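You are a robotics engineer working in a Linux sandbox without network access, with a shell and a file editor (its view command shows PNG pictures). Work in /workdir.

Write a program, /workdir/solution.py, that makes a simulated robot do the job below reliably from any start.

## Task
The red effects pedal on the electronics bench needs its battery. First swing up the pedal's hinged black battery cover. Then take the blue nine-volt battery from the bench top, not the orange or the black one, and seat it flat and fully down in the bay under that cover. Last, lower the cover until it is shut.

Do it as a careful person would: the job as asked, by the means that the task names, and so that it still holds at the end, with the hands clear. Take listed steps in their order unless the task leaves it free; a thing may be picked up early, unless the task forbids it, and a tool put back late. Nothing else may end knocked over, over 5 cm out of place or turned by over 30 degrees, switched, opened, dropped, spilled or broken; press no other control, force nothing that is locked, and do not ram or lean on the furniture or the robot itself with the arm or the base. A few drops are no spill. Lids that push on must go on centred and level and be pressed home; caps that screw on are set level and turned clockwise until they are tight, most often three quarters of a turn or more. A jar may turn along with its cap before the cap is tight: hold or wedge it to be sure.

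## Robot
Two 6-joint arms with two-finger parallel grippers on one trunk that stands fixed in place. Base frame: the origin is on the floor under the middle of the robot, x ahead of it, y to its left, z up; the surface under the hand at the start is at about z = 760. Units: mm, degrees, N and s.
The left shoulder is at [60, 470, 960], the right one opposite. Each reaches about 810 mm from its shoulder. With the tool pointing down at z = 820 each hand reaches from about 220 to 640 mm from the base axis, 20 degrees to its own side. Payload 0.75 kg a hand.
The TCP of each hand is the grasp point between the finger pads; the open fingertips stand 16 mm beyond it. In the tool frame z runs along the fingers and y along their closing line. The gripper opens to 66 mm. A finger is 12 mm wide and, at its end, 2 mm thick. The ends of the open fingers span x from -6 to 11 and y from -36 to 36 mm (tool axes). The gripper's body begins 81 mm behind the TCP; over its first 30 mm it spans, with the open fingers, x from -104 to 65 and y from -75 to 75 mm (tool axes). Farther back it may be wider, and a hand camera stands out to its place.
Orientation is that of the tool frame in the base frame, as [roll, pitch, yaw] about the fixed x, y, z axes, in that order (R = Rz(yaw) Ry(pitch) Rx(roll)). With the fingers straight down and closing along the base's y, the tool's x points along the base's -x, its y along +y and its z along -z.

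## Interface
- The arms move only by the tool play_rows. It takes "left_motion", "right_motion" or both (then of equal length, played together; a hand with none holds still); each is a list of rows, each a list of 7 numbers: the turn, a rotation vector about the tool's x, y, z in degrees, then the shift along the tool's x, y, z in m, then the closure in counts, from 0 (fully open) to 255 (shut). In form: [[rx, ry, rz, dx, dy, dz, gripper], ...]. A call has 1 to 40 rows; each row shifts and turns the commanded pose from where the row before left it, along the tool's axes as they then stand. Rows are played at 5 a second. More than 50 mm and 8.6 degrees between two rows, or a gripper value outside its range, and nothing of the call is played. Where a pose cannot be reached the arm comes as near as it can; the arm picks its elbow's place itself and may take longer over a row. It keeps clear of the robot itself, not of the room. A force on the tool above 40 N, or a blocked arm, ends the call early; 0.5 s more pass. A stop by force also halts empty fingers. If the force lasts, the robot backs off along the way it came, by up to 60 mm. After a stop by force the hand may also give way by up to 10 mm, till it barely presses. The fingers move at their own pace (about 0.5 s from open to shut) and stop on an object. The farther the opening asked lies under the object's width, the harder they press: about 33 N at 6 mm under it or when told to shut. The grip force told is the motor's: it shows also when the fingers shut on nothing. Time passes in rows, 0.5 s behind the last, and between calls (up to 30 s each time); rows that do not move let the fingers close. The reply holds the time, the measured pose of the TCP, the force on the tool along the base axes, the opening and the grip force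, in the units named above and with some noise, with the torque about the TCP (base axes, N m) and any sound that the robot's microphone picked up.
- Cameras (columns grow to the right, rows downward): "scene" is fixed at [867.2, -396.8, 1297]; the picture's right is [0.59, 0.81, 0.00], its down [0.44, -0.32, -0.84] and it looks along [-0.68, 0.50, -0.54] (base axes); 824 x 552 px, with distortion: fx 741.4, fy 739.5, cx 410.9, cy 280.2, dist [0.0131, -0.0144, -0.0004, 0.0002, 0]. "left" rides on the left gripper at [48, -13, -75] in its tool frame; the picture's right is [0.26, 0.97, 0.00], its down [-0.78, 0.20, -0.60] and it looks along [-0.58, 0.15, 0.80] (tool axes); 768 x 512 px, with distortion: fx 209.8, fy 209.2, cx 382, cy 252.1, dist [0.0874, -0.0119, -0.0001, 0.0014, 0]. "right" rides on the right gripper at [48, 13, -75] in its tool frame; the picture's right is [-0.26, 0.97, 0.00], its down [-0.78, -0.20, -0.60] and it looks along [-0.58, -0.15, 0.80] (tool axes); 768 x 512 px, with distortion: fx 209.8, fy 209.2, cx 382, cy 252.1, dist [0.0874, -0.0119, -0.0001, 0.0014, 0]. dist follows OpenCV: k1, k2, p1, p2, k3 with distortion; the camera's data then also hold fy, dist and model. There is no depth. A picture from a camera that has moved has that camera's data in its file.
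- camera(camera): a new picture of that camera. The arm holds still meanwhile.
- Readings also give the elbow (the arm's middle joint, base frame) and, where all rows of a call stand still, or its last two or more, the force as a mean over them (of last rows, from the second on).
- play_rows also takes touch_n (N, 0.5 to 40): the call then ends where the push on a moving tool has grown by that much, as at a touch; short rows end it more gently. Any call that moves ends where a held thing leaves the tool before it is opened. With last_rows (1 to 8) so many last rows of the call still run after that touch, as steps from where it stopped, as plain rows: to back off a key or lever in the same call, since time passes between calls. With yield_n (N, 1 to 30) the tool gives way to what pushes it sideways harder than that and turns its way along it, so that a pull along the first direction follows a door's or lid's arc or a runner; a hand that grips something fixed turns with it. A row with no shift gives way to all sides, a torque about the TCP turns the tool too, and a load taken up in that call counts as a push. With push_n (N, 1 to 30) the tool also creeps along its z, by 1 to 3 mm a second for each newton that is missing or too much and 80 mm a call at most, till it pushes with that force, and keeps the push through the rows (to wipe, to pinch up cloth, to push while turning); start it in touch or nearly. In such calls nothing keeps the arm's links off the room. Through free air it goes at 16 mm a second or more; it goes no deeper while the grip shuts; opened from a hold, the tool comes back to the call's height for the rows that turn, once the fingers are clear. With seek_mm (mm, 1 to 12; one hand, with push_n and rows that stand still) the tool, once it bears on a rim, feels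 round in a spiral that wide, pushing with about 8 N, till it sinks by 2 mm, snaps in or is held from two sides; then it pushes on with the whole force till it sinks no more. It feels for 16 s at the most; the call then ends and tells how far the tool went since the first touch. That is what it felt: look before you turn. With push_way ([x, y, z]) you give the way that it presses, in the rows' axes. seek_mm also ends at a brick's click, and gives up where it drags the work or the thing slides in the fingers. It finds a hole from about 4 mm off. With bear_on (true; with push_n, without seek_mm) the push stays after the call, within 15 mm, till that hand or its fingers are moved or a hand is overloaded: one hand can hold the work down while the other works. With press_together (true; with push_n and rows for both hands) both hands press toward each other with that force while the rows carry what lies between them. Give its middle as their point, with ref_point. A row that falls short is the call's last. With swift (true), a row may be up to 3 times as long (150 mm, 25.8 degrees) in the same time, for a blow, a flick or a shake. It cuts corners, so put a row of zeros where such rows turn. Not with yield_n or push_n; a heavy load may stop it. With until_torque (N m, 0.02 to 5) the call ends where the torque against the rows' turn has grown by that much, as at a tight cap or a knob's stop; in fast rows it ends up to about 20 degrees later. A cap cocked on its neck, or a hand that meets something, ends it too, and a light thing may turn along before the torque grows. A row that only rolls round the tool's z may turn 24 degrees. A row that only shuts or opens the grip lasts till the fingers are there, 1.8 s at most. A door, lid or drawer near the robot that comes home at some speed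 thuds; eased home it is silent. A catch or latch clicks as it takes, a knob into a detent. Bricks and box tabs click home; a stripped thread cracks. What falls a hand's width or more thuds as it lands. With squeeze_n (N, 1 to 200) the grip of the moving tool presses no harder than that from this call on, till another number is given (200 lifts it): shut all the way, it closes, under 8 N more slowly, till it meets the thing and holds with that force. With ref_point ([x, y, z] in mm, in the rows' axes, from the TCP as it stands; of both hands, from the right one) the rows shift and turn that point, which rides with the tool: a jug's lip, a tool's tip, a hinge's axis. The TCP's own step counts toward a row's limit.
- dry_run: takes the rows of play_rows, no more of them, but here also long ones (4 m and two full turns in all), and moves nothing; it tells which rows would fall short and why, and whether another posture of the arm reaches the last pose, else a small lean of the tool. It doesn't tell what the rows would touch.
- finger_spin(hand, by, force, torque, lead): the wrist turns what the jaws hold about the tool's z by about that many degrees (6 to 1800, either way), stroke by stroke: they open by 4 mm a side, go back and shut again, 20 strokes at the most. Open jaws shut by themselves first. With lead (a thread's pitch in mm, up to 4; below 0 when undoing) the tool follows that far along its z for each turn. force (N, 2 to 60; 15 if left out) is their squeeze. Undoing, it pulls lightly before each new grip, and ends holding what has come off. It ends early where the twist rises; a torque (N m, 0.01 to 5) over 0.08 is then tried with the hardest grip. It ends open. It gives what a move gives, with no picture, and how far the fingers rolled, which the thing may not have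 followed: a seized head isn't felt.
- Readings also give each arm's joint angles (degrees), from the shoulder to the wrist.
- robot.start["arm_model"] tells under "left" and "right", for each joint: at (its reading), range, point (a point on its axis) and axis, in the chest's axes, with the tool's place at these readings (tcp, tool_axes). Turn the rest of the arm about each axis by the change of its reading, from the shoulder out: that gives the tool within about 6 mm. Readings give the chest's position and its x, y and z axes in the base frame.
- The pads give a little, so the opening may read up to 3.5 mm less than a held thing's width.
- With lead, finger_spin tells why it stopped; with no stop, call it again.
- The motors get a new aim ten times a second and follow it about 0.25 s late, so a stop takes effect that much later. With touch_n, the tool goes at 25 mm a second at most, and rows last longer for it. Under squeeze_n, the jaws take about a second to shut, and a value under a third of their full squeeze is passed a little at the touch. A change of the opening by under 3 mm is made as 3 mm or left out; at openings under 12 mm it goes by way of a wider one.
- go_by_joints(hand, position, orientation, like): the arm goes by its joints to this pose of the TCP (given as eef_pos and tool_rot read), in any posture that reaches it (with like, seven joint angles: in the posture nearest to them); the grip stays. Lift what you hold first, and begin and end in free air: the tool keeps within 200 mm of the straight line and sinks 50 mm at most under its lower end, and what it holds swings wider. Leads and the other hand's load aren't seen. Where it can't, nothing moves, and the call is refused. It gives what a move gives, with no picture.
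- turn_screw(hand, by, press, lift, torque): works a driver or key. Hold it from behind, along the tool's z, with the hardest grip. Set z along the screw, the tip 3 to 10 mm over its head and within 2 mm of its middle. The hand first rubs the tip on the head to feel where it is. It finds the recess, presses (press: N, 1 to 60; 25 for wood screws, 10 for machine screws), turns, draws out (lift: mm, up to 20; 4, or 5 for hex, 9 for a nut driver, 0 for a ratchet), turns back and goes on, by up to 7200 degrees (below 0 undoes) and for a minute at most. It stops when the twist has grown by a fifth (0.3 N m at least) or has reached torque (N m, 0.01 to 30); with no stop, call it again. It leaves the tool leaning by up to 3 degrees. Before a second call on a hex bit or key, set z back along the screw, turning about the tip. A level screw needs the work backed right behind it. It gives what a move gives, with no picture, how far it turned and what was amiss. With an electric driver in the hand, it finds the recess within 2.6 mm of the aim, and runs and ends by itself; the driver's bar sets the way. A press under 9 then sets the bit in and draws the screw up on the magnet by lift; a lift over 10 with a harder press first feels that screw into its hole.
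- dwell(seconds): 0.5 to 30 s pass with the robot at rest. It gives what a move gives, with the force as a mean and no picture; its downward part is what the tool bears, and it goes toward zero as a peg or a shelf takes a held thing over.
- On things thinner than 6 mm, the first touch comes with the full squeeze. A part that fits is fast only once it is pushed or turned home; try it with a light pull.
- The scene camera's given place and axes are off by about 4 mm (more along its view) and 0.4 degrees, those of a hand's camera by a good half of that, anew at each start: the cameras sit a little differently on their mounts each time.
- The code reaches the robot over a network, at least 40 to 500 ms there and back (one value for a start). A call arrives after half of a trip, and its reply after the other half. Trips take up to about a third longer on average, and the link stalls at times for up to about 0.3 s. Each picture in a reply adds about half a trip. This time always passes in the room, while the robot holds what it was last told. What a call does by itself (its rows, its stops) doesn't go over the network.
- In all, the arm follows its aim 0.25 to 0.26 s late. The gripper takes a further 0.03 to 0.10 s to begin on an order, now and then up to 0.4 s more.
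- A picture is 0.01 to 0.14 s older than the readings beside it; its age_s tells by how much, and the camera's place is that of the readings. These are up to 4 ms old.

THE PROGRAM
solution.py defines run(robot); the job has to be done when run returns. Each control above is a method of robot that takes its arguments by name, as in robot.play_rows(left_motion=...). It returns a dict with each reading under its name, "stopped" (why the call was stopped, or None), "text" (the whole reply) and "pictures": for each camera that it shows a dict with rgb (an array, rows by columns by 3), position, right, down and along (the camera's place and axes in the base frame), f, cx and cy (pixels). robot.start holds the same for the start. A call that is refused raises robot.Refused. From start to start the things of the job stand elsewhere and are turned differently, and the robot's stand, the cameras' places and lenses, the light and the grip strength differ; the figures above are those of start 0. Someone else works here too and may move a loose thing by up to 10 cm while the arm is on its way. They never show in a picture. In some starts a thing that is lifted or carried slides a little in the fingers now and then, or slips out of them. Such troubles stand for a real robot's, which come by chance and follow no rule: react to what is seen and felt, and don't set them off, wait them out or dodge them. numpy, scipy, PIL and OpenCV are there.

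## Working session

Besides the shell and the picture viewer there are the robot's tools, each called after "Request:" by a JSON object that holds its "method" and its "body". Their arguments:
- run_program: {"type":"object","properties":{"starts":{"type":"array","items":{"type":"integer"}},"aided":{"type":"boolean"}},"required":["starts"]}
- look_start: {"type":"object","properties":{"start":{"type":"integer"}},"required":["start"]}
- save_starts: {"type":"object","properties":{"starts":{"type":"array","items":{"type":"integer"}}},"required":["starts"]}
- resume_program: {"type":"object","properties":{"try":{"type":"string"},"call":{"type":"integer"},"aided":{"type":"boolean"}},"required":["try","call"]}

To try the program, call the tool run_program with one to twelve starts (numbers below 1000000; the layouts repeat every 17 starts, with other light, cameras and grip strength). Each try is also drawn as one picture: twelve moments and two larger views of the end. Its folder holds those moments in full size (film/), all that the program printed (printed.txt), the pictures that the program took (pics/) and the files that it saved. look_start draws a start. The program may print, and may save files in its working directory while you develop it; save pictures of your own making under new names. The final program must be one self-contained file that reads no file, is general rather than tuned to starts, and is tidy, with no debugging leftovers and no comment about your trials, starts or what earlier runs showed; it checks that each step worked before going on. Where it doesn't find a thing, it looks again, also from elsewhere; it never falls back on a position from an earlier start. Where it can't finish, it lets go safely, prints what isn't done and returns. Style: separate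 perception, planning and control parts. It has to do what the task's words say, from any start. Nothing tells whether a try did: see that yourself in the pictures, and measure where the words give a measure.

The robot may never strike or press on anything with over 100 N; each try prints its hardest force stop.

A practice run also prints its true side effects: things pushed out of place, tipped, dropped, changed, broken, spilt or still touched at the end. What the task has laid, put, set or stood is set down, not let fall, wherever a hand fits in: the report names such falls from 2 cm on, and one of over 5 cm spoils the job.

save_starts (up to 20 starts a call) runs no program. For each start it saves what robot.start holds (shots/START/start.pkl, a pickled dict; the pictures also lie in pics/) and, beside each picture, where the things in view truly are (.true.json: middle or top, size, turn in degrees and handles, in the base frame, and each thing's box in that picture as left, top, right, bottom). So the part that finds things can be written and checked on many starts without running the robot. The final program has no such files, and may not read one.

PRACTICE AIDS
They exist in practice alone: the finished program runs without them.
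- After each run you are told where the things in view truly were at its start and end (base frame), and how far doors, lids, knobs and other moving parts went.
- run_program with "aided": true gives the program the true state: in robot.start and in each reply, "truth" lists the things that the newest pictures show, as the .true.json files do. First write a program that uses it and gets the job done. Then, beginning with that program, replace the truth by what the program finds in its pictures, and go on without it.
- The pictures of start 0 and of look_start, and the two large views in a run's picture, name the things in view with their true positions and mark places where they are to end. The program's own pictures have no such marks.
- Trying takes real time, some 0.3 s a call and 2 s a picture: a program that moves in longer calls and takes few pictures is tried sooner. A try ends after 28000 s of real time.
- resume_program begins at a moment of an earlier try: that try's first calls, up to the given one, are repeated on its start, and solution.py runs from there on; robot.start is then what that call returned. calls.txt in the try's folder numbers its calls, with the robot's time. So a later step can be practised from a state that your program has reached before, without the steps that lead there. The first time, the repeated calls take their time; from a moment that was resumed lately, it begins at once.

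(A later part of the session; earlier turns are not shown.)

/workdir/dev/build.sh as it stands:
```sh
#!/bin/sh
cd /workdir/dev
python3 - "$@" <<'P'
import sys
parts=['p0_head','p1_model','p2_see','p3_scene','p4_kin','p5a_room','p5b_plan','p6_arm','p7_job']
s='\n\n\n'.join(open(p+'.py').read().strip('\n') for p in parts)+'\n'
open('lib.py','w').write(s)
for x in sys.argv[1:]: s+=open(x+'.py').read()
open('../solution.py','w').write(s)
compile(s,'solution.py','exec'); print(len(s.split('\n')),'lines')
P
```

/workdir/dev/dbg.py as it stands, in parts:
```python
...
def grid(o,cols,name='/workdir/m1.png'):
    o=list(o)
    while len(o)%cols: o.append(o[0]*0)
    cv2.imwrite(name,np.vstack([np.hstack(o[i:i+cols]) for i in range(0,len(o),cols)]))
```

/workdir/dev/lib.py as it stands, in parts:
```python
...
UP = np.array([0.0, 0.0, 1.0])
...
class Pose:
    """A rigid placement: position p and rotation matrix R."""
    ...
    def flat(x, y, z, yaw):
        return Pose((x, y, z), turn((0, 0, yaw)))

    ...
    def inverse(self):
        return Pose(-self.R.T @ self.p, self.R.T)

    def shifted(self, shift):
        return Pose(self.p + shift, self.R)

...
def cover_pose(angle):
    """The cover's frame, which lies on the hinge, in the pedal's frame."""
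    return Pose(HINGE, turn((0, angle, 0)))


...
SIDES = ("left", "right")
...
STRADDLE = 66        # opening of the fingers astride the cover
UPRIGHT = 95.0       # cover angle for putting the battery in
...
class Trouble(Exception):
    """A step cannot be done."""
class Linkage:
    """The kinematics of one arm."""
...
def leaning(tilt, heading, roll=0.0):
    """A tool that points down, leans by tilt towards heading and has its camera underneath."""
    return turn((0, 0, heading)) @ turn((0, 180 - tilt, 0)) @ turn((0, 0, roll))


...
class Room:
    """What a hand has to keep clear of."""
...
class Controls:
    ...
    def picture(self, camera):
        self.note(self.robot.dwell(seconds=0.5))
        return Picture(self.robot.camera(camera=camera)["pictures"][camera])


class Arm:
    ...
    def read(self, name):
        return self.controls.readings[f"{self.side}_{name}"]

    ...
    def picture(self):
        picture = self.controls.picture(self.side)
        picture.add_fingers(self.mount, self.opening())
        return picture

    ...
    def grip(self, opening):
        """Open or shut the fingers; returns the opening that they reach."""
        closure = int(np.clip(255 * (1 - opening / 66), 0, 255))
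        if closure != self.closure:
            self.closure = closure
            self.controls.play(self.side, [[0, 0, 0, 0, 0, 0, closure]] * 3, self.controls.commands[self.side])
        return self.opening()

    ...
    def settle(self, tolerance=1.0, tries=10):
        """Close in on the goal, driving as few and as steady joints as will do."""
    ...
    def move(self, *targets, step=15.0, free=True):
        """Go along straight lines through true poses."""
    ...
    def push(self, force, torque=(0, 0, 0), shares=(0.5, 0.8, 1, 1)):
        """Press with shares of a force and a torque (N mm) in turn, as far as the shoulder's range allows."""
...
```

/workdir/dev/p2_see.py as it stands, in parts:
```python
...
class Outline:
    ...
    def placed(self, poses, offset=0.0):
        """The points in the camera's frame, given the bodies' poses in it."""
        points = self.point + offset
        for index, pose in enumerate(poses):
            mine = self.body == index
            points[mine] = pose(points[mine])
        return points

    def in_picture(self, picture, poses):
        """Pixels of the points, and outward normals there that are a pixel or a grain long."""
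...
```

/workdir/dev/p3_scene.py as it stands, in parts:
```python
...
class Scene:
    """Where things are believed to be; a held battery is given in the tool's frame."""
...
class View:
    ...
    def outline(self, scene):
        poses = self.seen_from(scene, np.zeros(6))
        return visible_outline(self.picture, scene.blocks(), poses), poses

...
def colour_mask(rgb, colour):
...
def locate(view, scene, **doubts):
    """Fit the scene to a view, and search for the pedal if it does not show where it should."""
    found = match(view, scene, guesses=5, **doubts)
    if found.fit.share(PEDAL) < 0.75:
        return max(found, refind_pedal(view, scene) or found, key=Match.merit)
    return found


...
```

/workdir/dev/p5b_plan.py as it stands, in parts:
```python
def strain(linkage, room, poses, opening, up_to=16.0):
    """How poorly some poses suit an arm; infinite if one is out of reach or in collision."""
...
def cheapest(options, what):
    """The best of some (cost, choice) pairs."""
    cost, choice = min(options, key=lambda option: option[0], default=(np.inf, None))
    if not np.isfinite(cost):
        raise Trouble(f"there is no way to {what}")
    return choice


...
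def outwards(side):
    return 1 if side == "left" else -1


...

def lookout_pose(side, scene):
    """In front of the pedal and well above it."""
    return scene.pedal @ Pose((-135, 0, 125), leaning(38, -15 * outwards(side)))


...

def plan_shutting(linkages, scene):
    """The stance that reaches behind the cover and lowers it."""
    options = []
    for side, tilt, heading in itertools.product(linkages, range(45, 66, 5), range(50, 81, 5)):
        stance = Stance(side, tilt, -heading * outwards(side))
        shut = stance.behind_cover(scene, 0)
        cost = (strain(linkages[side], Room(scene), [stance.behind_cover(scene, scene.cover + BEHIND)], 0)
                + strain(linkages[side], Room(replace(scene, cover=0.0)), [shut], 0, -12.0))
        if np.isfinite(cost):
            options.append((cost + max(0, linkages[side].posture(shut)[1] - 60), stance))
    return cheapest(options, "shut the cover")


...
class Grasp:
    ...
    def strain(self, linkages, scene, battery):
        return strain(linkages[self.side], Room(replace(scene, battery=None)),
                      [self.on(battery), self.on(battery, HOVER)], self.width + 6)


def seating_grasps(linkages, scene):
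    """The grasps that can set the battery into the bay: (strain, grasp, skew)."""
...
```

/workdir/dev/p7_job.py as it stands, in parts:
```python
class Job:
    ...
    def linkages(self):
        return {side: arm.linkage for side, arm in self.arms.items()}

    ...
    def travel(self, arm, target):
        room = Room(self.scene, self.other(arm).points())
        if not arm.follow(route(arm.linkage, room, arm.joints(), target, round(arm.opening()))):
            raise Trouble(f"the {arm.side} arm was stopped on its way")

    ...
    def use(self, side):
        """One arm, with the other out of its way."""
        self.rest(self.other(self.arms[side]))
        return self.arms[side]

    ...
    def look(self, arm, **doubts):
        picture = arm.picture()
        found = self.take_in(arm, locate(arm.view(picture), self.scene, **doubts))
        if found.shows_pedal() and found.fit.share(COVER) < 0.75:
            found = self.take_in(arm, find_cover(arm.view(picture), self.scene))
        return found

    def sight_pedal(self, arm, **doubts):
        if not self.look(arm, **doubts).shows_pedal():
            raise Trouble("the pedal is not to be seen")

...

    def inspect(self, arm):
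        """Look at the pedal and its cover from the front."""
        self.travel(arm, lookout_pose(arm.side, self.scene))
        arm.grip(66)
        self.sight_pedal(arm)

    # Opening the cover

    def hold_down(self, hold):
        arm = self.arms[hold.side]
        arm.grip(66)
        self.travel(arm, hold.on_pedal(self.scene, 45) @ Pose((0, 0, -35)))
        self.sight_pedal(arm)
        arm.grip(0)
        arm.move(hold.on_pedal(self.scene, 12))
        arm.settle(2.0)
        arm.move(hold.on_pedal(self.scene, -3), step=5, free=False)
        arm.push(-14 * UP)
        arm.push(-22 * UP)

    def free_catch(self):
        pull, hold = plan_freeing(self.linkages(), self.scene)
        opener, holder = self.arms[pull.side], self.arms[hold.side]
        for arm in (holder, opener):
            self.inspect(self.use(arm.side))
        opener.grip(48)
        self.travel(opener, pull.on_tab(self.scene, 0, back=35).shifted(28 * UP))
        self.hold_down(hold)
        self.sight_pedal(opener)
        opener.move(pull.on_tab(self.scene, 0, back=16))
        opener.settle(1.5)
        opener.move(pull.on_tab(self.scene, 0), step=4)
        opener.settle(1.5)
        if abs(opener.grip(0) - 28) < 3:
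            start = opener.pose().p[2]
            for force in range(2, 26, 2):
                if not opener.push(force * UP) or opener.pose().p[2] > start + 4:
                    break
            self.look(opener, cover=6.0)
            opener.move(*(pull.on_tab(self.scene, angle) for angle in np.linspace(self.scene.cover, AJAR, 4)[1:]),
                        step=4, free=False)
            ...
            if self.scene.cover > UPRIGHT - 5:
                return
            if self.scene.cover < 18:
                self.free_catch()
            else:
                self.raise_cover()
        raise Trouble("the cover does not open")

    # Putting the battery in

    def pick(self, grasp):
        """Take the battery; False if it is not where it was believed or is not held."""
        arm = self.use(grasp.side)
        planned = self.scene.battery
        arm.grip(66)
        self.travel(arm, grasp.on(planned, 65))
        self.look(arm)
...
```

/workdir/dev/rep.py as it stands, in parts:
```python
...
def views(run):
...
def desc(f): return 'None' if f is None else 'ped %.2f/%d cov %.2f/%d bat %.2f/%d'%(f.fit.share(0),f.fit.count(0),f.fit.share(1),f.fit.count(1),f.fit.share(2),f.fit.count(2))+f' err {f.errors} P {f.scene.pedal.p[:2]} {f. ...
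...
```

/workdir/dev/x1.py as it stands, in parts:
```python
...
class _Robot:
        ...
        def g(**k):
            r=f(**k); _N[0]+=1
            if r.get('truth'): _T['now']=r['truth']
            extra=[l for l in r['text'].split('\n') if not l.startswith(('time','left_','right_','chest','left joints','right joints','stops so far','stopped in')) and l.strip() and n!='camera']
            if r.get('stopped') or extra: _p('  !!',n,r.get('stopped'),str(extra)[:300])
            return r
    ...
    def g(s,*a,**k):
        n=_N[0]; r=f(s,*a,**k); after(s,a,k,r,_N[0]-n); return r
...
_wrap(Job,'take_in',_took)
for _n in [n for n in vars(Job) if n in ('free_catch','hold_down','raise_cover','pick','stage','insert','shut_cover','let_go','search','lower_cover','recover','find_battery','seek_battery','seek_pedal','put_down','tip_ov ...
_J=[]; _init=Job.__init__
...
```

```bash
cd /workdir; cat runs/021*/trace.txt; ls runs; cat runs/021*/calls.txt | tail -5
```

```text
[0] Stance(side='left', tilt=64, heading=-75)
[1]  go r 6 at [ 299.6 -271.4  244. ] miss [ 0.4  1.4 -4.  -0.7  0.9 -0.4] 
[2]  go l 9 at [432.9 -59.2 127.6] miss [-0.9  0.4 -2.6  0.   0.2  0.1] 
[4]  LOOK l ped 0.97/127 cov 1.00/92 bat 0.31/19 err [ 1.6 -0.1 -0.5 -0.7 -1.4 -0.5] P [568.  -56.7] -0.3 cover 0.5 B [-116.7   76.9    8.5] -31 0 || P [570.0, -50.0] 0.0 0 cover -0.0 B [-116.   76.    8.] -29 0
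[6]  go l 53 at [503.3   1.3  69.2] miss [ 1.8 -1.   6.6 -0.3 -0.8 -0.2] 
[8]  LOOK l ped 0.70/92 cov 0.85/58 bat 0.30/9 err [-0.1  0.1  0.4 -0.1 -0.5  0.3] P [568.5 -59.3] -0.6 cover 0.4 B [-116.7   76.9    8.5] -31 0 || P [570.0, -50.0] 0.0 0 cover -0.0 B [-116.   76.    8.] -29 0
[9]  go l 2 at [510.2 -23.   55.8] miss [ 1.1  0.2 -0.5 -0.2 -0.1 -0.1] 
[9]  settle l 0 True [ 1.1  0.2 -0.5 -0.2 -0.1 -0.1]
[11]  LOOK l ped 0.66/86 cov 0.68/54 bat 0.48/10 err [-0.1 -0.1 -0.  -0.4 -0.2 -0.4] P [569.5 -61.2] -0.7 cover 0.1 B [-116.7   76.9    8.5] -31 0 || P [570.0, -50.0] 0.0 0 cover -0.0 B [-116.   76.    8.] -29 0
[11]  LOOK l ped 0.65/84 cov 0.69/54 bat 0.96/23 err [-0. -0.  0. -0. -0. -0.] P [569.6 -61.3] -0.7 cover 0.0 B [-115.8   80.6    8.5] -28 0 || P [570.0, -50.0] 0.0 0 cover -0.0 B [-116.   76.    8.] -29 0
[12]  go l 5 at [516.4 -38.8  47.2] miss [-0.4  0.2  1.1 -0.3  0.2 -0. ] 
[12]  settle l 0 True [-0.4  0.2  1.1 -0.3  0.2 -0. ]
[12] STEP in U [-15.3  14.5  45.6] L [-84.   14.9  35.5] F [-13.7, 11.4, 7.7] T [ 0.1 -0.1  0.2] open 66.1
[13]  go l 5 at [516.7 -38.2  50.3] miss [-0.1  1.1 -1.9 -0.3  1.5  1.1] touch
[13] STEP touch U [-15.   15.9  46.6] L [-84.3  14.5  40.7] F [4.3, -5.6, -6.5] T [ 0.1 -0.8  0.1] open 66.1
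[14]  push l [ -0.  -0. -14.] at [515.5 -36.7  46.9] F [-3.5, 2.2, 19.2] lead [-0.   3.   1.3 -0.2 -0.4  2.7] q2 57.9 open 66.1 other z [244.8]
[14] STEP 14 U [-16.3  16.8  43.9] L [-85.4  16.7  36.4] F [-3.5, 2.2, 19.2] T [ 0.1 -1.2  0.1] open 66.1
[15]  push l [ -0.   -0.  -15.2] at [515.5 -36.8  46.8] F [-3.0, 2.0, 8.5] lead [-0.1  1.3  0.9 -0.3 -0.1  1.9] q2 57.9 open 66.1 other z [244.4]
[15] STEP (15, 1200) U [-16.3  16.7  43.8] L [-85.4  16.6  36.3] F [-3.0, 2.0, 8.5] T [-0.3 -0.9  0.1] open 66.1
[16]  push l [ -0.   -0.  -19.1] at [514.6 -36.5  47. ] F [13.4, -13.4, 4.6] lead [-0.   1.7  0.7 -0.8 -0.4  2.8] q2 57.8 open 66.1 other z [244.5]
[16] STEP (19, 1700) U [-17.2  17.   43.8] L [-86.3  16.9  36.8] F [13.4, -13.4, 4.6] T [ 0.  -0.9  0.2] open 66.1
[17]  push l [ -0.   -0.  -22.9] at [514.3 -36.1  47.3] F [-6.3, 3.5, 13.1] lead [-0.   2.1  1.  -0.3 -0.3  2.6] q2 57.8 open 66.1 other z [244.6]
[17] STEP (23, 2200) U [-17.5  17.5  43.7] L [-86.7  17.1  37.4] F [-6.3, 3.5, 13.1] T [-0.  -1.4  0.8] open 66.1
[18]   !! play_rows stopped in row 5 (left hand): the arm was blocked (hand on something outside); the commanded pose is now the measured one []
[18]  push l [ -0.  -0. -26.] at [514.2 -35.9  47.1] F [1.5, -0.7, -0.8] lead [-0.   0.  -0.1 -0.2  0.   0.2] q2 57.9 open 66.1 other z [244.6]
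[18] STEP (26, 2700) U [-17.6  17.4  43.8] L [-86.8  17.5  37.1] F [1.5, -0.7, -0.8] T [ 0.  -0.3  0.3] open 66.1
[19]   !! play_rows stopped in row 5 (left hand): the arm was blocked (hand on something outside); the commanded pose is now the measured one []
[19]  push l [ -0.  -0. -26.] at [513.3 -34.9  47.1] F [2.1, -1.1, -0.6] lead [-0.  0. -0. -0.  0.  0.] q2 57.7 open 66.1 other z [244.6]
[19] STEP (26, 3200) U [-18.6  18.5  43.6] L [-87.8  18.4  37.3] F [2.1, -1.1, -0.6] T [ 0.  -0.2  0.1] open 66.1
[20]   !! play_rows stopped in row 5 (left hand): the arm was blocked (hand on something outside); the commanded pose is now the measured one []
[20]  push l [ -0.  -0. -26.] at [512.3 -35.4  49.7] F [-0.2, -0.8, -0.5] lead [-0.  0. -0.  0.  0. -0.] q2 57.6 open 66.1 other z [244.5]
[20] STEP (26, 3700) U [-19.7  18.8  44. ] L [-89.1  16.8  42. ] F [-0.2, -0.8, -0.5] T [-0.1 -0.2  0.1] open 66.1
[21]  push l [ -0.  -0. -26.] at [512.  -35.9  52.6] F [-1.1, 1.0, 13.6] lead [-0.1  2.6  0.9 -1.6 -0.5  1.5] q2 57.3 open 66.1 other z [244.5]
[21] STEP (26, 3700) U [-20.3  19.5  44.5] L [-89.6  15.   47.4] F [-1.1, 1.0, 13.6] T [-0.3 -0.5 -0.2] open 66.1
[22]  push l [ -0.  -0. -26.] at [512.  -36.7  55.5] F [5.6, -4.9, 12.9] lead [-0.1  2.5  1.2 -1.1 -0.4  1.1] q2 57.1 open 66.1 other z [244.5]
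[22] STEP (26, 3700) U [-20.7  19.7  44.8] L [-89.4  12.9  52.9] F [5.6, -4.9, 12.9] T [-0.2 -0.6 -0. ] open 66.1
[24]  LOOK l ped 0.57/93 cov 0.60/52 bat 0.50/1 err [ 0.1  0.1 -0.1  0.1 -0.1  0.2] P [569.6 -61.3] -0.7 cover 11.2 B [-115.8   80.6    8.5] -28 0 || P [568.0, -48.0] 0.0 0 cover 11.0 B [-114.   74.    8.] -29 0
[25]  push l [0. 0. 0.] at [512.4 -37.   55.4] F [1.9, -0.9, -3.0] lead [-0.1 -0.6  0.2 -0.2  0.2  0.1] q2 57.2 open 66.1 other z [244.5]
[25] STEP rest U [-20.3  19.4  44.9] L [-89.1  12.6  52.6] F [1.9, -0.9, -3.0] T [-0.1 -0.1 -0.3] open 66.1
[26]  go l 14 at [522.  -35.9  80.8] miss [ 2.8 -0.6  3.1 -0.2 -0.6 -0.1] touch
[26] STEP arc U [-9.9 19.7 74.3] L [-79.3  15.5  73.6] F [-0.1, -0.3, -9.1] T [-0.1  0.   0. ] open 66.1
[28]  LOOK l ped 0.60/125 cov 0.82/63 bat 0.00/0 err [ 0.1  0.  -0.1  0.  -0.  -0.1] P [568.6 -58. ] -1.3 cover 29.6 B [-115.8   80.6    8.5] -28 0 || P [569.0, -48.0] 0.0 0 cover 29.8 B [-115.   74.    8.] -29 0
[29]  go l 2 at [521.3 -29.8  76.6] miss [-0.3 -2.9  2.1 -0.  -0.4 -0.5] 
[30]  go l 3 at [514.2   1.   92.4] miss [-0.5 -0.3 -0.4  0.  -0.2 -0.3] 
[32]  LOOK l ped 0.63/143 cov 0.95/58 bat 0.00/0 err [ 0. -0.  0. -0. -0.  0.] P [568.5 -57.8] -1.4 cover 31.2 B [-115.8   80.6    8.5] -28 0 || P [569.0, -48.0] 0.0 0 cover 31.4 B [-115.   74.    8.] -29 0
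002_start10
003_start10
004_start10
005_start10
006_start10
007_start12
007_start3
007_start5
008_start5
009_start5
010_start9
011_start13
012_start13
013_start13
014_start10
014_start13
014_start2
014_start6
015_start13
015_start2
016_start0
016_start1
016_start16
016_start19
016_start30
016_start4
016_start5
016_start8
017_start13
018_start13
019_start13
020_start13
021_start13
28 69.9 s camera
29 73.7 s play_rows
30 75.5 s play_rows
31 77.0 s dwell
32 77.5 s camera
```

```bash
cd /workdir; cat dev/t9.py; ls dev; ls shots | head -40
```

```text
exec(open('rep.py').read())
ims=[]
for run in ('021','018','020'):
  V=views(run)
  for n in list(V)[:3]+list(V)[-1:]:
    v,S,e=V[n](); f=locate(v,S); T=v.camera_at(f.errors)@v.picture.mount.inverse(); P=f.scene.pedal.inverse()@T; P0=S.pedal.inverse()@v.camera_at(np.zeros(6))@v.picture.mount.inverse()
    print(run,n,desc(f),'shift',P.p-P0.p)
V=views('016_start16')
for n in V:
    v,S,e=V[n](); f=locate(v,S); print(n,e['side'],desc(f)); ims.append(show(v,f,str(n),half=(170,120),z=2))
grid(ims,2)
an1.py
an10.py
an2.py
an3.py
an4.py
an5.py
an6.py
an7.py
an8.py
an9.py
arm1.py
base0.py
build.sh
cal1.py
cal2.py
cal3.py
cam0.py
dbg.py
e1.py
e2.py
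e3.py
e4.py
e5.py
e6.py
e7.py
e8.py
e9.py
geo0.py
kin0.py
lib.py
mont.py
old
p0_head.py
p1_model.py
p2_see.py
p3_scene.py
p4_kin.py
p5a_room.py
p5b_plan.py
p6_arm.py
p7_job.py
rep.py
sim1.py
t.py
t1.py
t2.py
t3.py
t4.py
t5.py
t6.py
t7.py
t8.py
t9.py
x0.py
x1.py
x2.py
0
1
10
11
12
13
14
15
16
2
3
4
5
6
7
8
9
```

```bash
cd /workdir/dev; ./build.sh; cat > t10.py <<'E'
exec(open('rep.py').read())
ims=[]
for D in sorted(glob.glob('/workdir/runs/01[4-9]*')+glob.glob('/workdir/runs/02*')):
    run=os.path.basename(D)
    try: V=views(run)
    except Exception as ex: print(run,ex); continue
    for n in V:
        v,S,e=V[n]()
        if e['doubt'][3]<1: continue
        t=time.time(); f=locate(v,S); print(run,n,e['side'],desc(f),'%.1fs'%(time.time()-t))
        if run.startswith('016_start16') or run.startswith('016_start5'):
            m=colour_mask(v.picture.rgb,'red'); im=(255*(np.clip(v.picture.rgb[:,:,::-1],0,255)/255.)**.65).astype(np.uint8).copy()
            cs,_=cv2.findContours(m.astype(np.uint8),cv2.RETR_LIST,cv2.CHAIN_APPROX_NONE); cv2.drawContours(im,cs,-1,(255,255,0),1)
            o,poses=v.outline(S)
            for p in o.in_picture(v.picture,poses)[0]: cv2.circle(im,tuple(p.astype(int)),1,(0,255,0),-1)
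            ims.append(im[:400,130:640])
grid(ims[:4],2)
E
python3 t10.py
```

```text
1475 lines
014_start10 4 right ped 0.99/155 cov 1.00/92 bat 0.73/16 err [ 0.4 -0.4  0.4  0.1  0.6  1.8] P [566.2 -48.5] -0.1 cover 0.2 sur 1.0 0.1s
014_start10 8 left ped 0.96/150 cov 0.99/92 bat 0.39/9 err [ 0.3 -0.5  0.1  0.9  0.5  3.6] P [567.6 -49.7] -0.0 cover 0.4 sur 1.5 0.1s
014_start13 4 left ped 0.97/140 cov 1.00/92 bat 0.30/18 err [ 1.6 -0.1 -0.5 -0.5 -1.3 -0.6] P [567.9 -56.7] -0.3 cover 0.5 sur 1.9 0.6s
014_start13 8 right ped 0.97/144 cov 0.99/81 bat 1.00/52 err [-2.  -0.2  0.1  2.   3.9 -2.7] P [565.7 -56.2] -0.7 cover -0.1 sur 3.1 1.8s
014_start2 4 right ped 0.97/153 cov 1.00/93 bat 0.29/10 err [ 1.  -0.7  0.4 -2.6  1.2 -1.3] P [564.6 -52.9] -0.1 cover 0.5 sur 1.8 0.1s
014_start2 8 left ped 0.94/147 cov 0.97/90 bat 0.50/3 err [ 0.5 -0.4  0.1  1.1  0.2 -1.9] P [565.1 -53.4] 0.9 cover -0.4 sur 1.2 0.1s
014_start6 4 right ped 0.98/166 cov 1.00/92 bat 0.52/33 err [ 1.2 -0.8  0.4  0.2  0.   4.6] P [565.6 -48.6] 0.3 cover 0.3 sur 2.3 0.4s
014_start6 8 left ped 0.95/161 cov 1.00/92 bat 1.00/64 err [ 1.  -0.3  0.2 -0.2 -0.1 -0.9] P [566.8 -49.2] 1.1 cover 0.2 sur 1.3 0.1s
015_start13 4 right ped 0.99/148 cov 1.00/81 bat 1.00/58 err [-2.1 -0.3  0.2  2.1  4.  -3.1] P [564.9 -56.9] -0.6 cover -0.0 sur 3.3 1.9s
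015_start13 8 left ped 0.98/136 cov 0.99/91 bat 0.38/24 err [ 1.8 -0.2 -0.2 -1.  -1.4 -0.2] P [566.6 -56.9] -0.3 cover 0.3 sur 2.0 0.6s
015_start2 4 left ped 0.90/140 cov 0.99/92 bat 1.00/8 err [ 0.7 -0.4  0.1  1.   0.4 -1.9] P [563.5 -53.9] 0.8 cover -0.4 sur 1.2 0.1s
015_start2 8 right ped 0.98/153 cov 1.00/92 bat 0.30/11 err [ 0.8 -0.7  0.5 -2.5  0.9 -1.8] P [565.1 -53. ] 0.1 cover 0.5 sur 1.8 0.1s
016_start0 4 right ped 0.98/151 cov 0.96/88 bat 0.47/27 err [-0.3  0.  -0.2 -0.8  1.3  1.3] P [569.  -50.2] 0.7 cover 0.2 sur 1.2 0.6s
016_start0 8 left ped 0.99/155 cov 1.00/92 bat 0.92/59 err [ 0.3 -0.3 -0.3  0.4  0.3 -1.6] P [568.9 -49.6] 0.4 cover 0.2 sur 0.8 0.1s
016_start1 4 right ped 0.97/146 cov 0.99/92 bat 0.00/0 err [-0.  -0.3 -0.1 -0.   1.  -0.2] P [569.3 -51.8] 0.2 cover 0.1 sur 0.7 0.1s
016_start1 8 left ped 0.22/32 cov 0.32/29 bat 0.00/0 err [ 1.3  0.2  0.3  1.1 -0.6 -3.2] P [570.  -51.5] 0.8 cover -0.7 sur 1.8 1.6s
016_start16 4 right ped 0.97/146 cov 0.99/92 bat 0.00/0 err [-0.  -0.3 -0.1 -0.   1.  -0.2] P [569.3 -51.8] 0.2 cover 0.1 sur 0.7 0.1s
016_start16 8 left ped 0.22/32 cov 0.32/29 bat 0.00/0 err [ 1.3  0.2  0.3  1.1 -0.6 -3.2] P [570.  -51.5] 0.8 cover -0.7 sur 1.8 1.8s
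016_start19 4 right ped 0.98/153 cov 1.00/92 bat 0.27/8 err [ 0.3 -0.2 -0.2 -2.8  0.7 -2.1] P [570.6 -53.6] -0.1 cover 0.3 sur 1.3 0.1s
016_start19 8 left ped 0.98/153 cov 1.00/93 bat 0.00/0 err [-0.1 -0.1 -0.2  1.1 -0.4 -2.7] P [569.9 -53.3] 0.5 cover -0.4 sur 1.1 0.1s
016_start30 4 left ped 0.98/127 cov 1.00/92 bat 0.38/23 err [ 1.3 -0.1 -0.4 -0.8 -1.3 -0.3] P [570.9 -54.2] -0.1 cover 0.3 sur 1.6 0.7s
016_start30 8 right ped 0.98/147 cov 1.00/83 bat 1.00/56 err [-2.2  0.  -0.3  1.9  3.6 -3.1] P [567.9 -54.3] -0.3 cover -0.1 sur 3.3 1.9s
016_start4 4 left ped 0.98/165 cov 0.99/91 bat 0.67/36 err [ 1.   0.2  0.2 -4.8  0.1 -0.5] P [574.  -98.3] -0.9 cover -0.1 sur 1.9 0.1s
016_start4 8 right ped 0.97/117 cov 1.00/92 bat 0.76/42 err [ 0.9  0.2 -0.4 -1.7 -0.6 -2.8] P [573.9 -99.5] -0.3 cover 0.2 sur 1.6 0.5s
016_start5 4 right ped 0.98/153 cov 1.00/92 bat 0.56/36 err [-0.3 -0.  -0.2 -0.6  0.6 -0.7] P [573.6  -3.2] 0.2 cover 0.4 sur 0.6 0.1s
016_start5 8 left ped 0.99/155 cov 1.00/92 bat 1.00/64 err [-0.4  0.  -0.5  1.   0.3 -0.5] P [572.6  -2.4] -0.5 cover 0.2 sur 0.9 0.1s
016_start8 4 left ped 0.98/153 cov 1.00/93 bat 0.57/4 err [ 0.3  0.4 -0.2 -2.6  0.  -4.1] P [573.2 -51.1] -1.0 cover 0.0 sur 1.9 0.1s
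016_start8 8 right ped 0.94/147 cov 1.00/92 bat 0.61/17 err [-0.2  0.1 -0.2 -0.2  0.4  0.7] P [572.9 -51.4] -0.3 cover -0.1 sur 0.6 0.1s
017_start13 4 left ped 0.96/126 cov 1.00/92 bat 0.30/18 err [ 1.6 -0.1 -0.5 -0.7 -1.4 -0.5] P [568.  -56.8] -0.2 cover 0.5 sur 1.9 0.7s
018_start13 4 left ped 0.98/129 cov 1.00/92 bat 0.27/17 err [ 1.6 -0.  -0.4 -1.  -1.6  0.1] P [568.2 -57. ] -0.1 cover 0.4 sur 1.9 0.7s
019_start13 [Errno 2] No such file or directory: '/workdir/runs/019_start13/log.pkl'
020_start13 4 left ped 0.97/127 cov 1.00/92 bat 0.30/18 err [ 1.6 -0.1 -0.5 -0.7 -1.4 -0.5] P [568.  -56.7] -0.4 cover 0.5 sur 1.9 0.7s
021_start13 4 left ped 0.97/127 cov 1.00/92 bat 0.31/19 err [ 1.6 -0.1 -0.5 -0.7 -1.4 -0.5] P [568.  -56.7] -0.3 cover 0.5 sur 1.9 0.7s
```

View /workdir/m1.png

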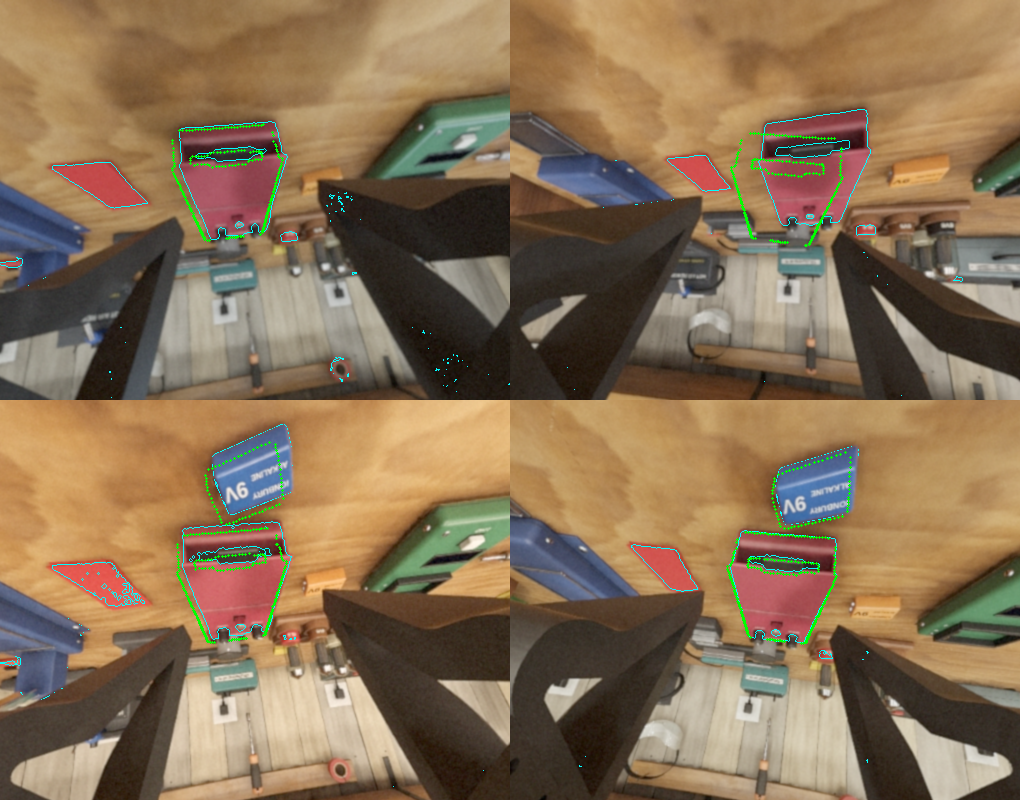

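```bash
cd /workdir/dev; mkdir -p old/v4; cp p*.py x1.py x2.py old/v4/
python3 - <<'E'
s=open('p5b_plan.py').read()
a=s.index('def lookout_pose'); b=s.index('def plan_shutting')
new='''def plan_lookout(linkage, side, scene):
    """A pose in front of the pedal and well above it."""
    return cheapest(((strain(linkage, Room(scene), [pose], 66) + 0.02 * abs(across) + 0.1 * tilt + 0.05 * heading, pose)
                     for across, tilt, heading in itertools.product((0, 40, 80), (38, 48), (15, 30))
                     for pose in [scene.pedal @ Pose((-135, across * outwards(side), 125),
                                                     leaning(tilt, -heading * outwards(side)))]), "look at the pedal")


@dataclass
class Stance:
    """How one hand leans as it comes at the cover from the side."""

    side: str
    tilt: float
    heading: float

    def at(self, scene, point, on_tool, roll=0.0):
        rotation = leaning(self.tilt, -self.heading * outwards(self.side), roll * outwards(self.side))
        return scene.pedal @ placed(rotation, point, on_tool)

    @property
    def lifter(self):
        """The point of the finger that goes under the tab."""
        return np.array([-4, -STRADDLE / 2 * outwards(self.side), 4])

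    @property
    def presser(self):
        """The tip of the finger that holds the pedal down."""
        return np.array([10, (STRADDLE / 2 + 1) * outwards(self.side), 16])

    def astride(self, scene, angle, gap=0.0):
        """With one finger under the cover's tab and the other over the cover near its hinge."""
        roll = np.interp(angle, (0, 20, 50), (20.5, 18, 0)) + gap * np.interp(angle, (0, 20), (1.8, 0))
        depth = np.interp(angle, (50, 90), (3.3, 6)) + gap
        return self.at(scene, cover_pose(angle)((-72.5, 15 * outwards(self.side), -depth)), self.lifter, roll)

    def behind_cover(self, scene, angle):
        """With shut fingers against the cover's outer face."""
        across = np.interp(angle, (10, 70), (18, 28)) * outwards(self.side)
        return self.at(scene, cover_pose(angle)((-58, across, 0.3)), (10, 0, 16))


def plan_opening(linkages, scene):
    """The stance that levers the cover out of its catch and swings it up."""
    options = []
    for stance in itertools.starmap(Stance, itertools.product(linkages, (56, 60, 64), range(60, 81, 5))):
        linkage, entry = linkages[stance.side], stance.astride(scene, 0, 3)
        cost = strain(linkage, Room(replace(scene, cover=0.0)), [entry, entry @ Pose((0, 0, -20))], STRADDLE)
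        if np.isfinite(cost):
            cost += 0.5 * max(strain(linkage, Room(replace(scene, cover=angle)), [stance.astride(scene, angle, 6)], STRADDLE)
                              for angle in (50, UPRIGHT))
        options.append((cost + 0.25 * abs(stance.tilt - 62) + 0.1 * abs(stance.heading - 75), stance))
    return cheapest(options, "open the cover")


'''
s=s[:a]+new+s[b:]
s=s.replace("stance = Stance(side, tilt, -heading * outwards(side))\n        shut","stance = Stance(side, tilt, heading)\n        shut")
open('p5b_plan.py','w').write(s)

s=open('p7_job.py').read()
a=s.index('    def inspect'); b=s.index('    # Putting the battery in')
new='''    def inspect(self, arm):
        """Look at the pedal and its cover from the front."""
        self.travel(arm, plan_lookout(arm.linkage, arm.side, self.scene))
        arm.grip(66)
        self.sight_pedal(arm)

    # Opening the cover

    def pry(self, arm, stance):
        """Twist the hand, so that one finger lifts the tab while the other holds the pedal down."""
        def heights():
            return arm.pose()(np.array([stance.lifter, stance.presser]))[:, 2]

        def bear(force, torque, **options):
            lever = arm.pose().R @ stance.presser
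            arm.push(-force * UP, np.cross(lever, -force * UP) + torque * self.scene.pedal.R[:, 1], **options)

        arm.move(stance.astride(self.scene, 0), step=4, free=False)
        bear(14, 0)
        start, lifted, torque = heights(), 0.0, 1300
        while lifted < 11 and torque < 5000:
            bear(min(26, 6 + torque / 130), torque, shares=(0.55, 1, 1, 1, 0.45, 0.45))
            before, (lifted, tipped) = lifted, heights() - start
            if tipped > 3:
                lifted = 0.0
                break
            if lifted < before + 2:
                torque += 1150
        arm.push(0 * UP)
        return lifted >= 7

    def swing_up(self, arm, stance, angle):
        arm.move(*(stance.astride(self.scene, between) for between in np.linspace(self.scene.cover, angle, 6)[1:]),
                 step=4, free=False)
        self.scene = replace(self.scene, cover=angle)
        self.look(arm, cover=5.0)

    def lift_cover(self):
        stance = plan_opening(self.linkages(), self.scene)
        arm = self.use(stance.side)
        self.inspect(arm)
        angle = self.scene.cover if self.scene.cover > 4 else 0.0
        self.travel(arm, (stance.astride(self.scene, angle, 3) @ Pose((0, 0, -40))).shifted(10 * UP))
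        for back in (16, 0):
            self.sight_pedal(arm)
            arm.move(stance.astride(self.scene, angle, 3) @ Pose((0, 0, -back)), step=5)
            arm.settle(1.5)
        if angle or self.pry(arm, stance):
            self.scene = replace(self.scene, cover=max(angle, 8.0))
            for angle in (30, 80, UPRIGHT):
                if self.scene.cover < angle:
                    self.swing_up(arm, stance, angle)
        arm.move(stance.astride(self.scene, self.scene.cover, 4), step=4)
        arm.move(arm.pose() @ Pose((0, 0, -50)))
        self.inspect(arm)

    def open_cover(self):
        for _ in range(3):
            if self.scene.cover > UPRIGHT - 7:
                return
            self.lift_cover()
        raise Trouble("the cover does not open")

'''
s=s[:a]+new+s[b:]
open('p7_job.py','w').write(s)
s=open('x1.py').read()
s=s.replace("('free_catch',","('lift_cover','pry','swing_up','press_home','free_catch',")
open('x1.py','w').write(s)
E
./build.sh; cat > t11.py <<'E'
exec(open('rep.py').read())
st=pickle.load(open('/workdir/shots/0/start.pkl','rb'))
K={s:Linkage(st,s) for s in SIDES}
for xy in [(570,-50),(570,-100),(570,0),(620,0),(570,50),(620,-50),(620,-100),(520,-50),(570,-150),(660,0)]:
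    S=Scene(Pose.flat(*xy,760,0)); out=[]
    t=time.time()
    for f in (lambda:plan_opening(K,S),lambda:plan_shutting(K,replace(S,cover=95)),*[lambda s=s:(lambda P:(P.p.round(),round(180-P.tilt)))(S.pedal.inverse()@plan_lookout(K[s],s,S)) for s in SIDES],lambda:[(round(c,1),g.side[0],g.tilt,k) for c,g,k in sorted(seating_grasps(K,replace(S,cover=95)),key=lambda o:o[0])[:3]]):
        try: out.append(f())
        except Trouble as e: out.append(str(e))
    print(xy,*out,'%.1f'%(time.time()-t))
E
python3 t11.py
```

```text
1442 lines
(570, -50) Stance(side='left', tilt=60, heading=70) Stance(side='right', tilt=50, heading=80) (array([-135.,    0.,  125.]), 38) (array([-135.,    0.,  125.]), 38) [(np.float64(4.9), 'r', 25, np.float64(-0.0)), (np.float64(5.0), 'r', 30, np.float64(-0.0)), (np.float64(5.3), 'r', 35, np.float64(-0.0))] 0.6
(570, -100) Stance(side='right', tilt=60, heading=70) Stance(side='right', tilt=45, heading=80) (array([-135.,   40.,  125.]), 38) (array([-135.,    0.,  125.]), 38) [(np.float64(4.2), 'r', 25, np.float64(-0.0)), (np.float64(4.8), 'r', 30, np.float64(-0.0)), (np.float64(5.5), 'r', 35, np.float64(-0.0))] 0.5
(570, 0) Stance(side='right', tilt=60, heading=70) Stance(side='left', tilt=50, heading=80) (array([-135.,    0.,  125.]), 38) (array([-135.,    0.,  125.]), 38) [(np.float64(7.1), 'r', 40, np.float64(-0.0)), (np.float64(7.1), 'l', 40, np.float64(0.0)), (np.float64(7.3), 'r', 45, np.float64(-0.0))] 0.7
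(620, 0) Stance(side='right', tilt=60, heading=70) Stance(side='left', tilt=60, heading=65) (array([-135.,    0.,  125.]), 38) (array([-135.,    0.,  125.]), 38) [(np.float64(17.2), 'r', 55, np.float64(1.5)), (np.float64(17.2), 'l', 55, np.float64(-1.5)), (np.float64(17.8), 'r', 60, np.float64(1.5))] 0.5
(570, 50) Stance(side='right', tilt=60, heading=70) Stance(side='left', tilt=50, heading=80) (array([-135.,    0.,  125.]), 38) (array([-135.,    0.,  125.]), 38) [(np.float64(4.9), 'l', 25, np.float64(0.0)), (np.float64(5.0), 'l', 30, np.float64(0.0)), (np.float64(5.3), 'l', 35, np.float64(0.0))] 0.6
(620, -50) Stance(side='right', tilt=60, heading=70) Stance(side='right', tilt=55, heading=75) (array([-135.,   40.,  125.]), 38) (array([-135.,    0.,  125.]), 38) [(np.float64(6.6), 'r', 40, np.float64(-0.0)), (np.float64(6.6), 'r', 35, np.float64(-0.0)), (np.float64(6.9), 'r', 45, np.float64(-0.0))] 0.5
(620, -100) Stance(side='right', tilt=60, heading=70) Stance(side='right', tilt=50, heading=75) (array([-135.,   80.,  125.]), 38) (array([-135.,    0.,  125.]), 38) [(np.float64(4.9), 'r', 30, np.float64(-0.0)), (np.float64(5.0), 'r', 25, np.float64(-0.0)), (np.float64(5.3), 'r', 35, np.float64(-0.0))] 0.5
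(520, -50) Stance(side='left', tilt=60, heading=75) Stance(side='right', tilt=45, heading=80) (array([-135.,    0.,  125.]), 38) (array([-135.,    0.,  125.]), 38) [(np.float64(4.2), 'r', 25, np.float64(-0.0)), (np.float64(4.6), 'r', 30, np.float64(-0.0)), (np.float64(5.3), 'r', 35, np.float64(-0.0))] 0.6
(570, -150) Stance(side='right', tilt=60, heading=75) Stance(side='right', tilt=45, heading=80) (array([-135.,   80.,  125.]), 38) (array([-135.,    0.,  125.]), 38) [(np.float64(4.5), 'r', 25, np.float64(-0.0)), (np.float64(5.1), 'r', 30, np.float64(-0.0)), (np.float64(5.9), 'r', 35, np.float64(-0.0))] 0.4
(660, 0) Stance(side='left', tilt=64, heading=60) Stance(side='left', tilt=60, heading=55) (array([-135.,    0.,  125.]), 38) (array([-135.,    0.,  125.]), 38) [] 0.3
```

```bash
cd /workdir/dev; ./build.sh x1
```

```text
1505 lines
```

Request:
{"method": "run_program", "body": {"starts": [13,5], "aided": true}}

```text
start 13: the program ran to its end; ended at 224 s after 91 calls; force stops 1, the hardest at 40 N; side effects: none; picture: runs/022_start13/film.png
truly, at the start (base frame, mm): overdrive battery cover middle [521.0, -50.0, 802.0], turned to -0.0 degrees (shut 0.0, open 100.0); nine-volt battery middle [454.0, 26.0, 768.0], turned -29.0 degrees; overdrive battery bay top [527.0, -50.0, 778.0], turned -90.0 degrees; pick punch lever middle [555.0, -320.0, 903.0], turned to -0.0 degrees (shut 0.0, open 50.0); battery tester load button middle [514.0, 160.0, 792.0], slid to -0.0 (shut 0.0, open 3.0); celluloid strip middle [570.0, -185.0, 762.0], turned -84.0 degrees; celluloid strip middle [570.0, -185.0, 761.0], turned -90.0 degrees; battery tester middle [550.0, 160.0, 779.0], turned -90.0 degrees; overdrive footswitch middle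 [584.0, -50.0, 810.0], slid to -0.0 (shut 0.0, open 3.0); overdrive level knob middle [616.0, -72.0, 813.0], turned to 135.0 degrees (shut 0.0, open 270.0); overdrive pedal middle [570.0, -50.0, 782.0], turned -90.0 degrees; nine-volt battery middle [585.0, 60.0, 768.0], turned -82.0 degrees; overdrive drive knob middle [616.0, -28.0, 813.0], turned to 67.5 degrees (shut 0.0, open 270.0); second red patch lead plug middle [510.0, 293.0, 766.0], turned -179.0 degrees; metronome pendulum middle [544.0, -502.0, 884.0], turned to 0.0 degrees (shut -30.0, open 30.0); metronome tempo weight middle [541.0, -501.0, 873.0], slid to -0.0 (shut 0.0, open 80.0)
truly, at the end (base frame, mm): overdrive battery cover middle [520.0, -49.0, 804.0], turned to 3.1 degrees (shut 0.0, open 100.0); nine-volt battery middle [527.0, -48.0, 786.0], turned -90.0 degrees; overdrive battery bay top [526.0, -49.0, 778.0], turned -90.0 degrees; pick punch lever middle [555.0, -320.0, 903.0], turned to -0.0 degrees (shut 0.0, open 50.0); second red patch lead plug middle [510.0, 293.0, 766.0], turned -179.0 degrees; battery tester load button middle [514.0, 160.0, 792.0], slid to -0.0 (shut 0.0, open 3.0); metronome pendulum middle [544.0, -502.0, 884.0], turned to 0.0 degrees (shut -30.0, open 30.0); celluloid strip middle [570.0, -185.0, 762.0], turned -84.0 degrees; celluloid strip middle [570.0, -185.0, 761.0], turned -90.0 degrees; battery tester middle [550.0, 160.0, 779.0], turned -90.0 degrees; metronome catch middle [529.0, -461.0, 780.0], turned to -0.0 degrees (shut 0.0, open 48.0); second blue patch lead plug middle [580.0, 283.0, 766.0], turned -179.0 degrees; red patch lead middle [530.0, 460.0, 764.0]; overdrive footswitch middle [583.0, -49.0, 810.0], slid to -0.0 (shut 0.0, open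 3.0); metronome middle [583.0, -509.0, 865.0], turned -100.0 degrees; overdrive level knob middle [615.0, -71.0, 813.0], turned to 135.0 degrees (shut 0.0, open 270.0)
truly, parts that move: overdrive battery cover turns from 0 (shut) to 100 (open) degrees: -0 at the start, -0 to 95.3 on the way, 3.1 at the end; pick punch lever turns from 0 (shut) to 50 (open) degrees: -0 at the start, -0 to -0 on the way, -0 at the end; battery tester load button slides from 0 (shut) to 3 (open) mm: -0 at the start, -0 to -0 on the way, -0 at the end; overdrive footswitch slides from 0 (shut) to 3 (open) mm: -0 at the start, -0 to -0 on the way, -0 at the end; overdrive level knob turns from 0 (shut) to 270 (open) degrees: 135 at the start, 135 to 135 on the way, 135 at the end; overdrive drive knob turns from 0 (shut) to 270 (open) degrees: 67.5 at the start, 67.5 to 67.5 on the way, 67.5 at the end; metronome pendulum turns from -30 (shut) to 30 (open) degrees: 0 at the start, 0 to 0 on the way, 0 at the end; metronome tempo weight slides from 0 (shut) to 80 (open) mm: -0 at the start, -0 to -0 on the way, -0 at the end

start 5: the program ran to its end; ended at 178 s after 87 calls; force stops 0; side effects: none; picture: runs/022_start5/film.png
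truly, at the start (base frame, mm): overdrive battery cover middle [521.0, 0.0, 802.0], turned to -0.0 degrees (shut 0.0, open 100.0); nine-volt battery middle [458.0, 15.0, 768.0], turned -73.0 degrees; overdrive battery bay top [527.0, 0.0, 778.0], turned -90.0 degrees; battery tester load button middle [514.0, 210.0, 792.0], slid to -0.0 (shut 0.0, open 3.0); battery tester middle [550.0, 210.0, 779.0], turned -90.0 degrees; nine-volt battery middle [585.0, 110.0, 768.0], turned -82.0 degrees; overdrive footswitch middle [584.0, 0.0, 810.0], slid to -0.0 (shut 0.0, open 3.0); pick punch lever middle [555.0, -270.0, 903.0], turned to -0.0 degrees (shut 0.0, open 50.0); second red patch lead plug middle [510.0, 343.0, 766.0], turned -179.0 degrees; overdrive drive knob middle [616.0, 22.0, 813.0], turned to 67.5 degrees (shut 0.0, open 270.0); overdrive pedal middle [570.0, 0.0, 782.0], turned -90.0 degrees; overdrive level knob middle [616.0, -22.0, 813.0], turned to 135.0 degrees (shut 0.0, open 270.0); second blue patch lead plug middle [580.0, 333.0, 766.0], turned -179.0 degrees; vacuum tube middle [706.0, 140.0, 821.0], turned -90.0 degrees; vacuum tube middle [706.0, 190.0, 821.0], turned -90.0 degrees; vacuum tube middle [706.0, 90.0, 821.0], turned -90.0 degrees
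truly, at the end (base frame, mm): overdrive battery cover middle [520.0, -8.0, 802.0], turned to -0.0 degrees (shut 0.0, open 100.0); overdrive battery bay top [526.0, -8.0, 778.0], turned -86.0 degrees; pick punch lever middle [555.0, -270.0, 903.0], turned to -0.0 degrees (shut 0.0, open 50.0); battery tester load button middle [514.0, 210.0, 792.0], slid to -0.0 (shut 0.0, open 3.0); metronome pendulum middle [544.0, -452.0, 884.0], turned to 0.0 degrees (shut -30.0, open 30.0); second red patch lead plug middle [510.0, 343.0, 766.0], turned -179.0 degrees; metronome tempo weight middle [541.0, -451.0, 873.0], slid to -0.0 (shut 0.0, open 80.0); battery tester middle [550.0, 210.0, 779.0], turned -90.0 degrees; metronome catch middle [529.0, -411.0, 780.0], turned to -0.0 degrees (shut 0.0, open 48.0); second blue patch lead plug middle [580.0, 333.0, 766.0], turned -179.0 degrees; metronome middle [584.0, -459.0, 865.0], turned -100.0 degrees; celluloid strip middle [570.0, -135.0, 762.0], turned -84.0 degrees; celluloid strip middle [570.0, -135.0, 761.0], turned -90.0 degrees; nine-volt battery middle [585.0, 110.0, 768.0], turned -82.0 degrees; red patch lead middle [530.0, 510.0, 764.0]; overdrive footswitch middle [583.0, -3.0, 810.0], slid to -0.0 (shut 0.0, open 3.0)
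truly, parts that move: overdrive battery cover turns from 0 (shut) to 100 (open) degrees: -0 at the start, -0 to 96.1 on the way, -0 at the end; battery tester load button slides from 0 (shut) to 3 (open) mm: -0 at the start, -0 to -0 on the way, -0 at the end; overdrive footswitch slides from 0 (shut) to 3 (open) mm: -0 at the start, -0 to -0 on the way, -0 at the end; pick punch lever turns from 0 (shut) to 50 (open) degrees: -0 at the start, -0 to -0 on the way, -0 at the end; overdrive drive knob turns from 0 (shut) to 270 (open) degrees: 67.5 at the start, 67.5 to 67.5 on the way, 67.5 at the end; overdrive level knob turns from 0 (shut) to 270 (open) degrees: 135 at the start, 135 to 135 on the way, 135 at the end; metronome catch turns from 0 (shut) to 48 (open) degrees: -0 at the start, -0 to -0 on the way, -0 at the end; metronome pendulum turns from -30 (shut) to 30 (open) degrees: 0 at the start, 0 to 0 on the way, 0 at the end
```

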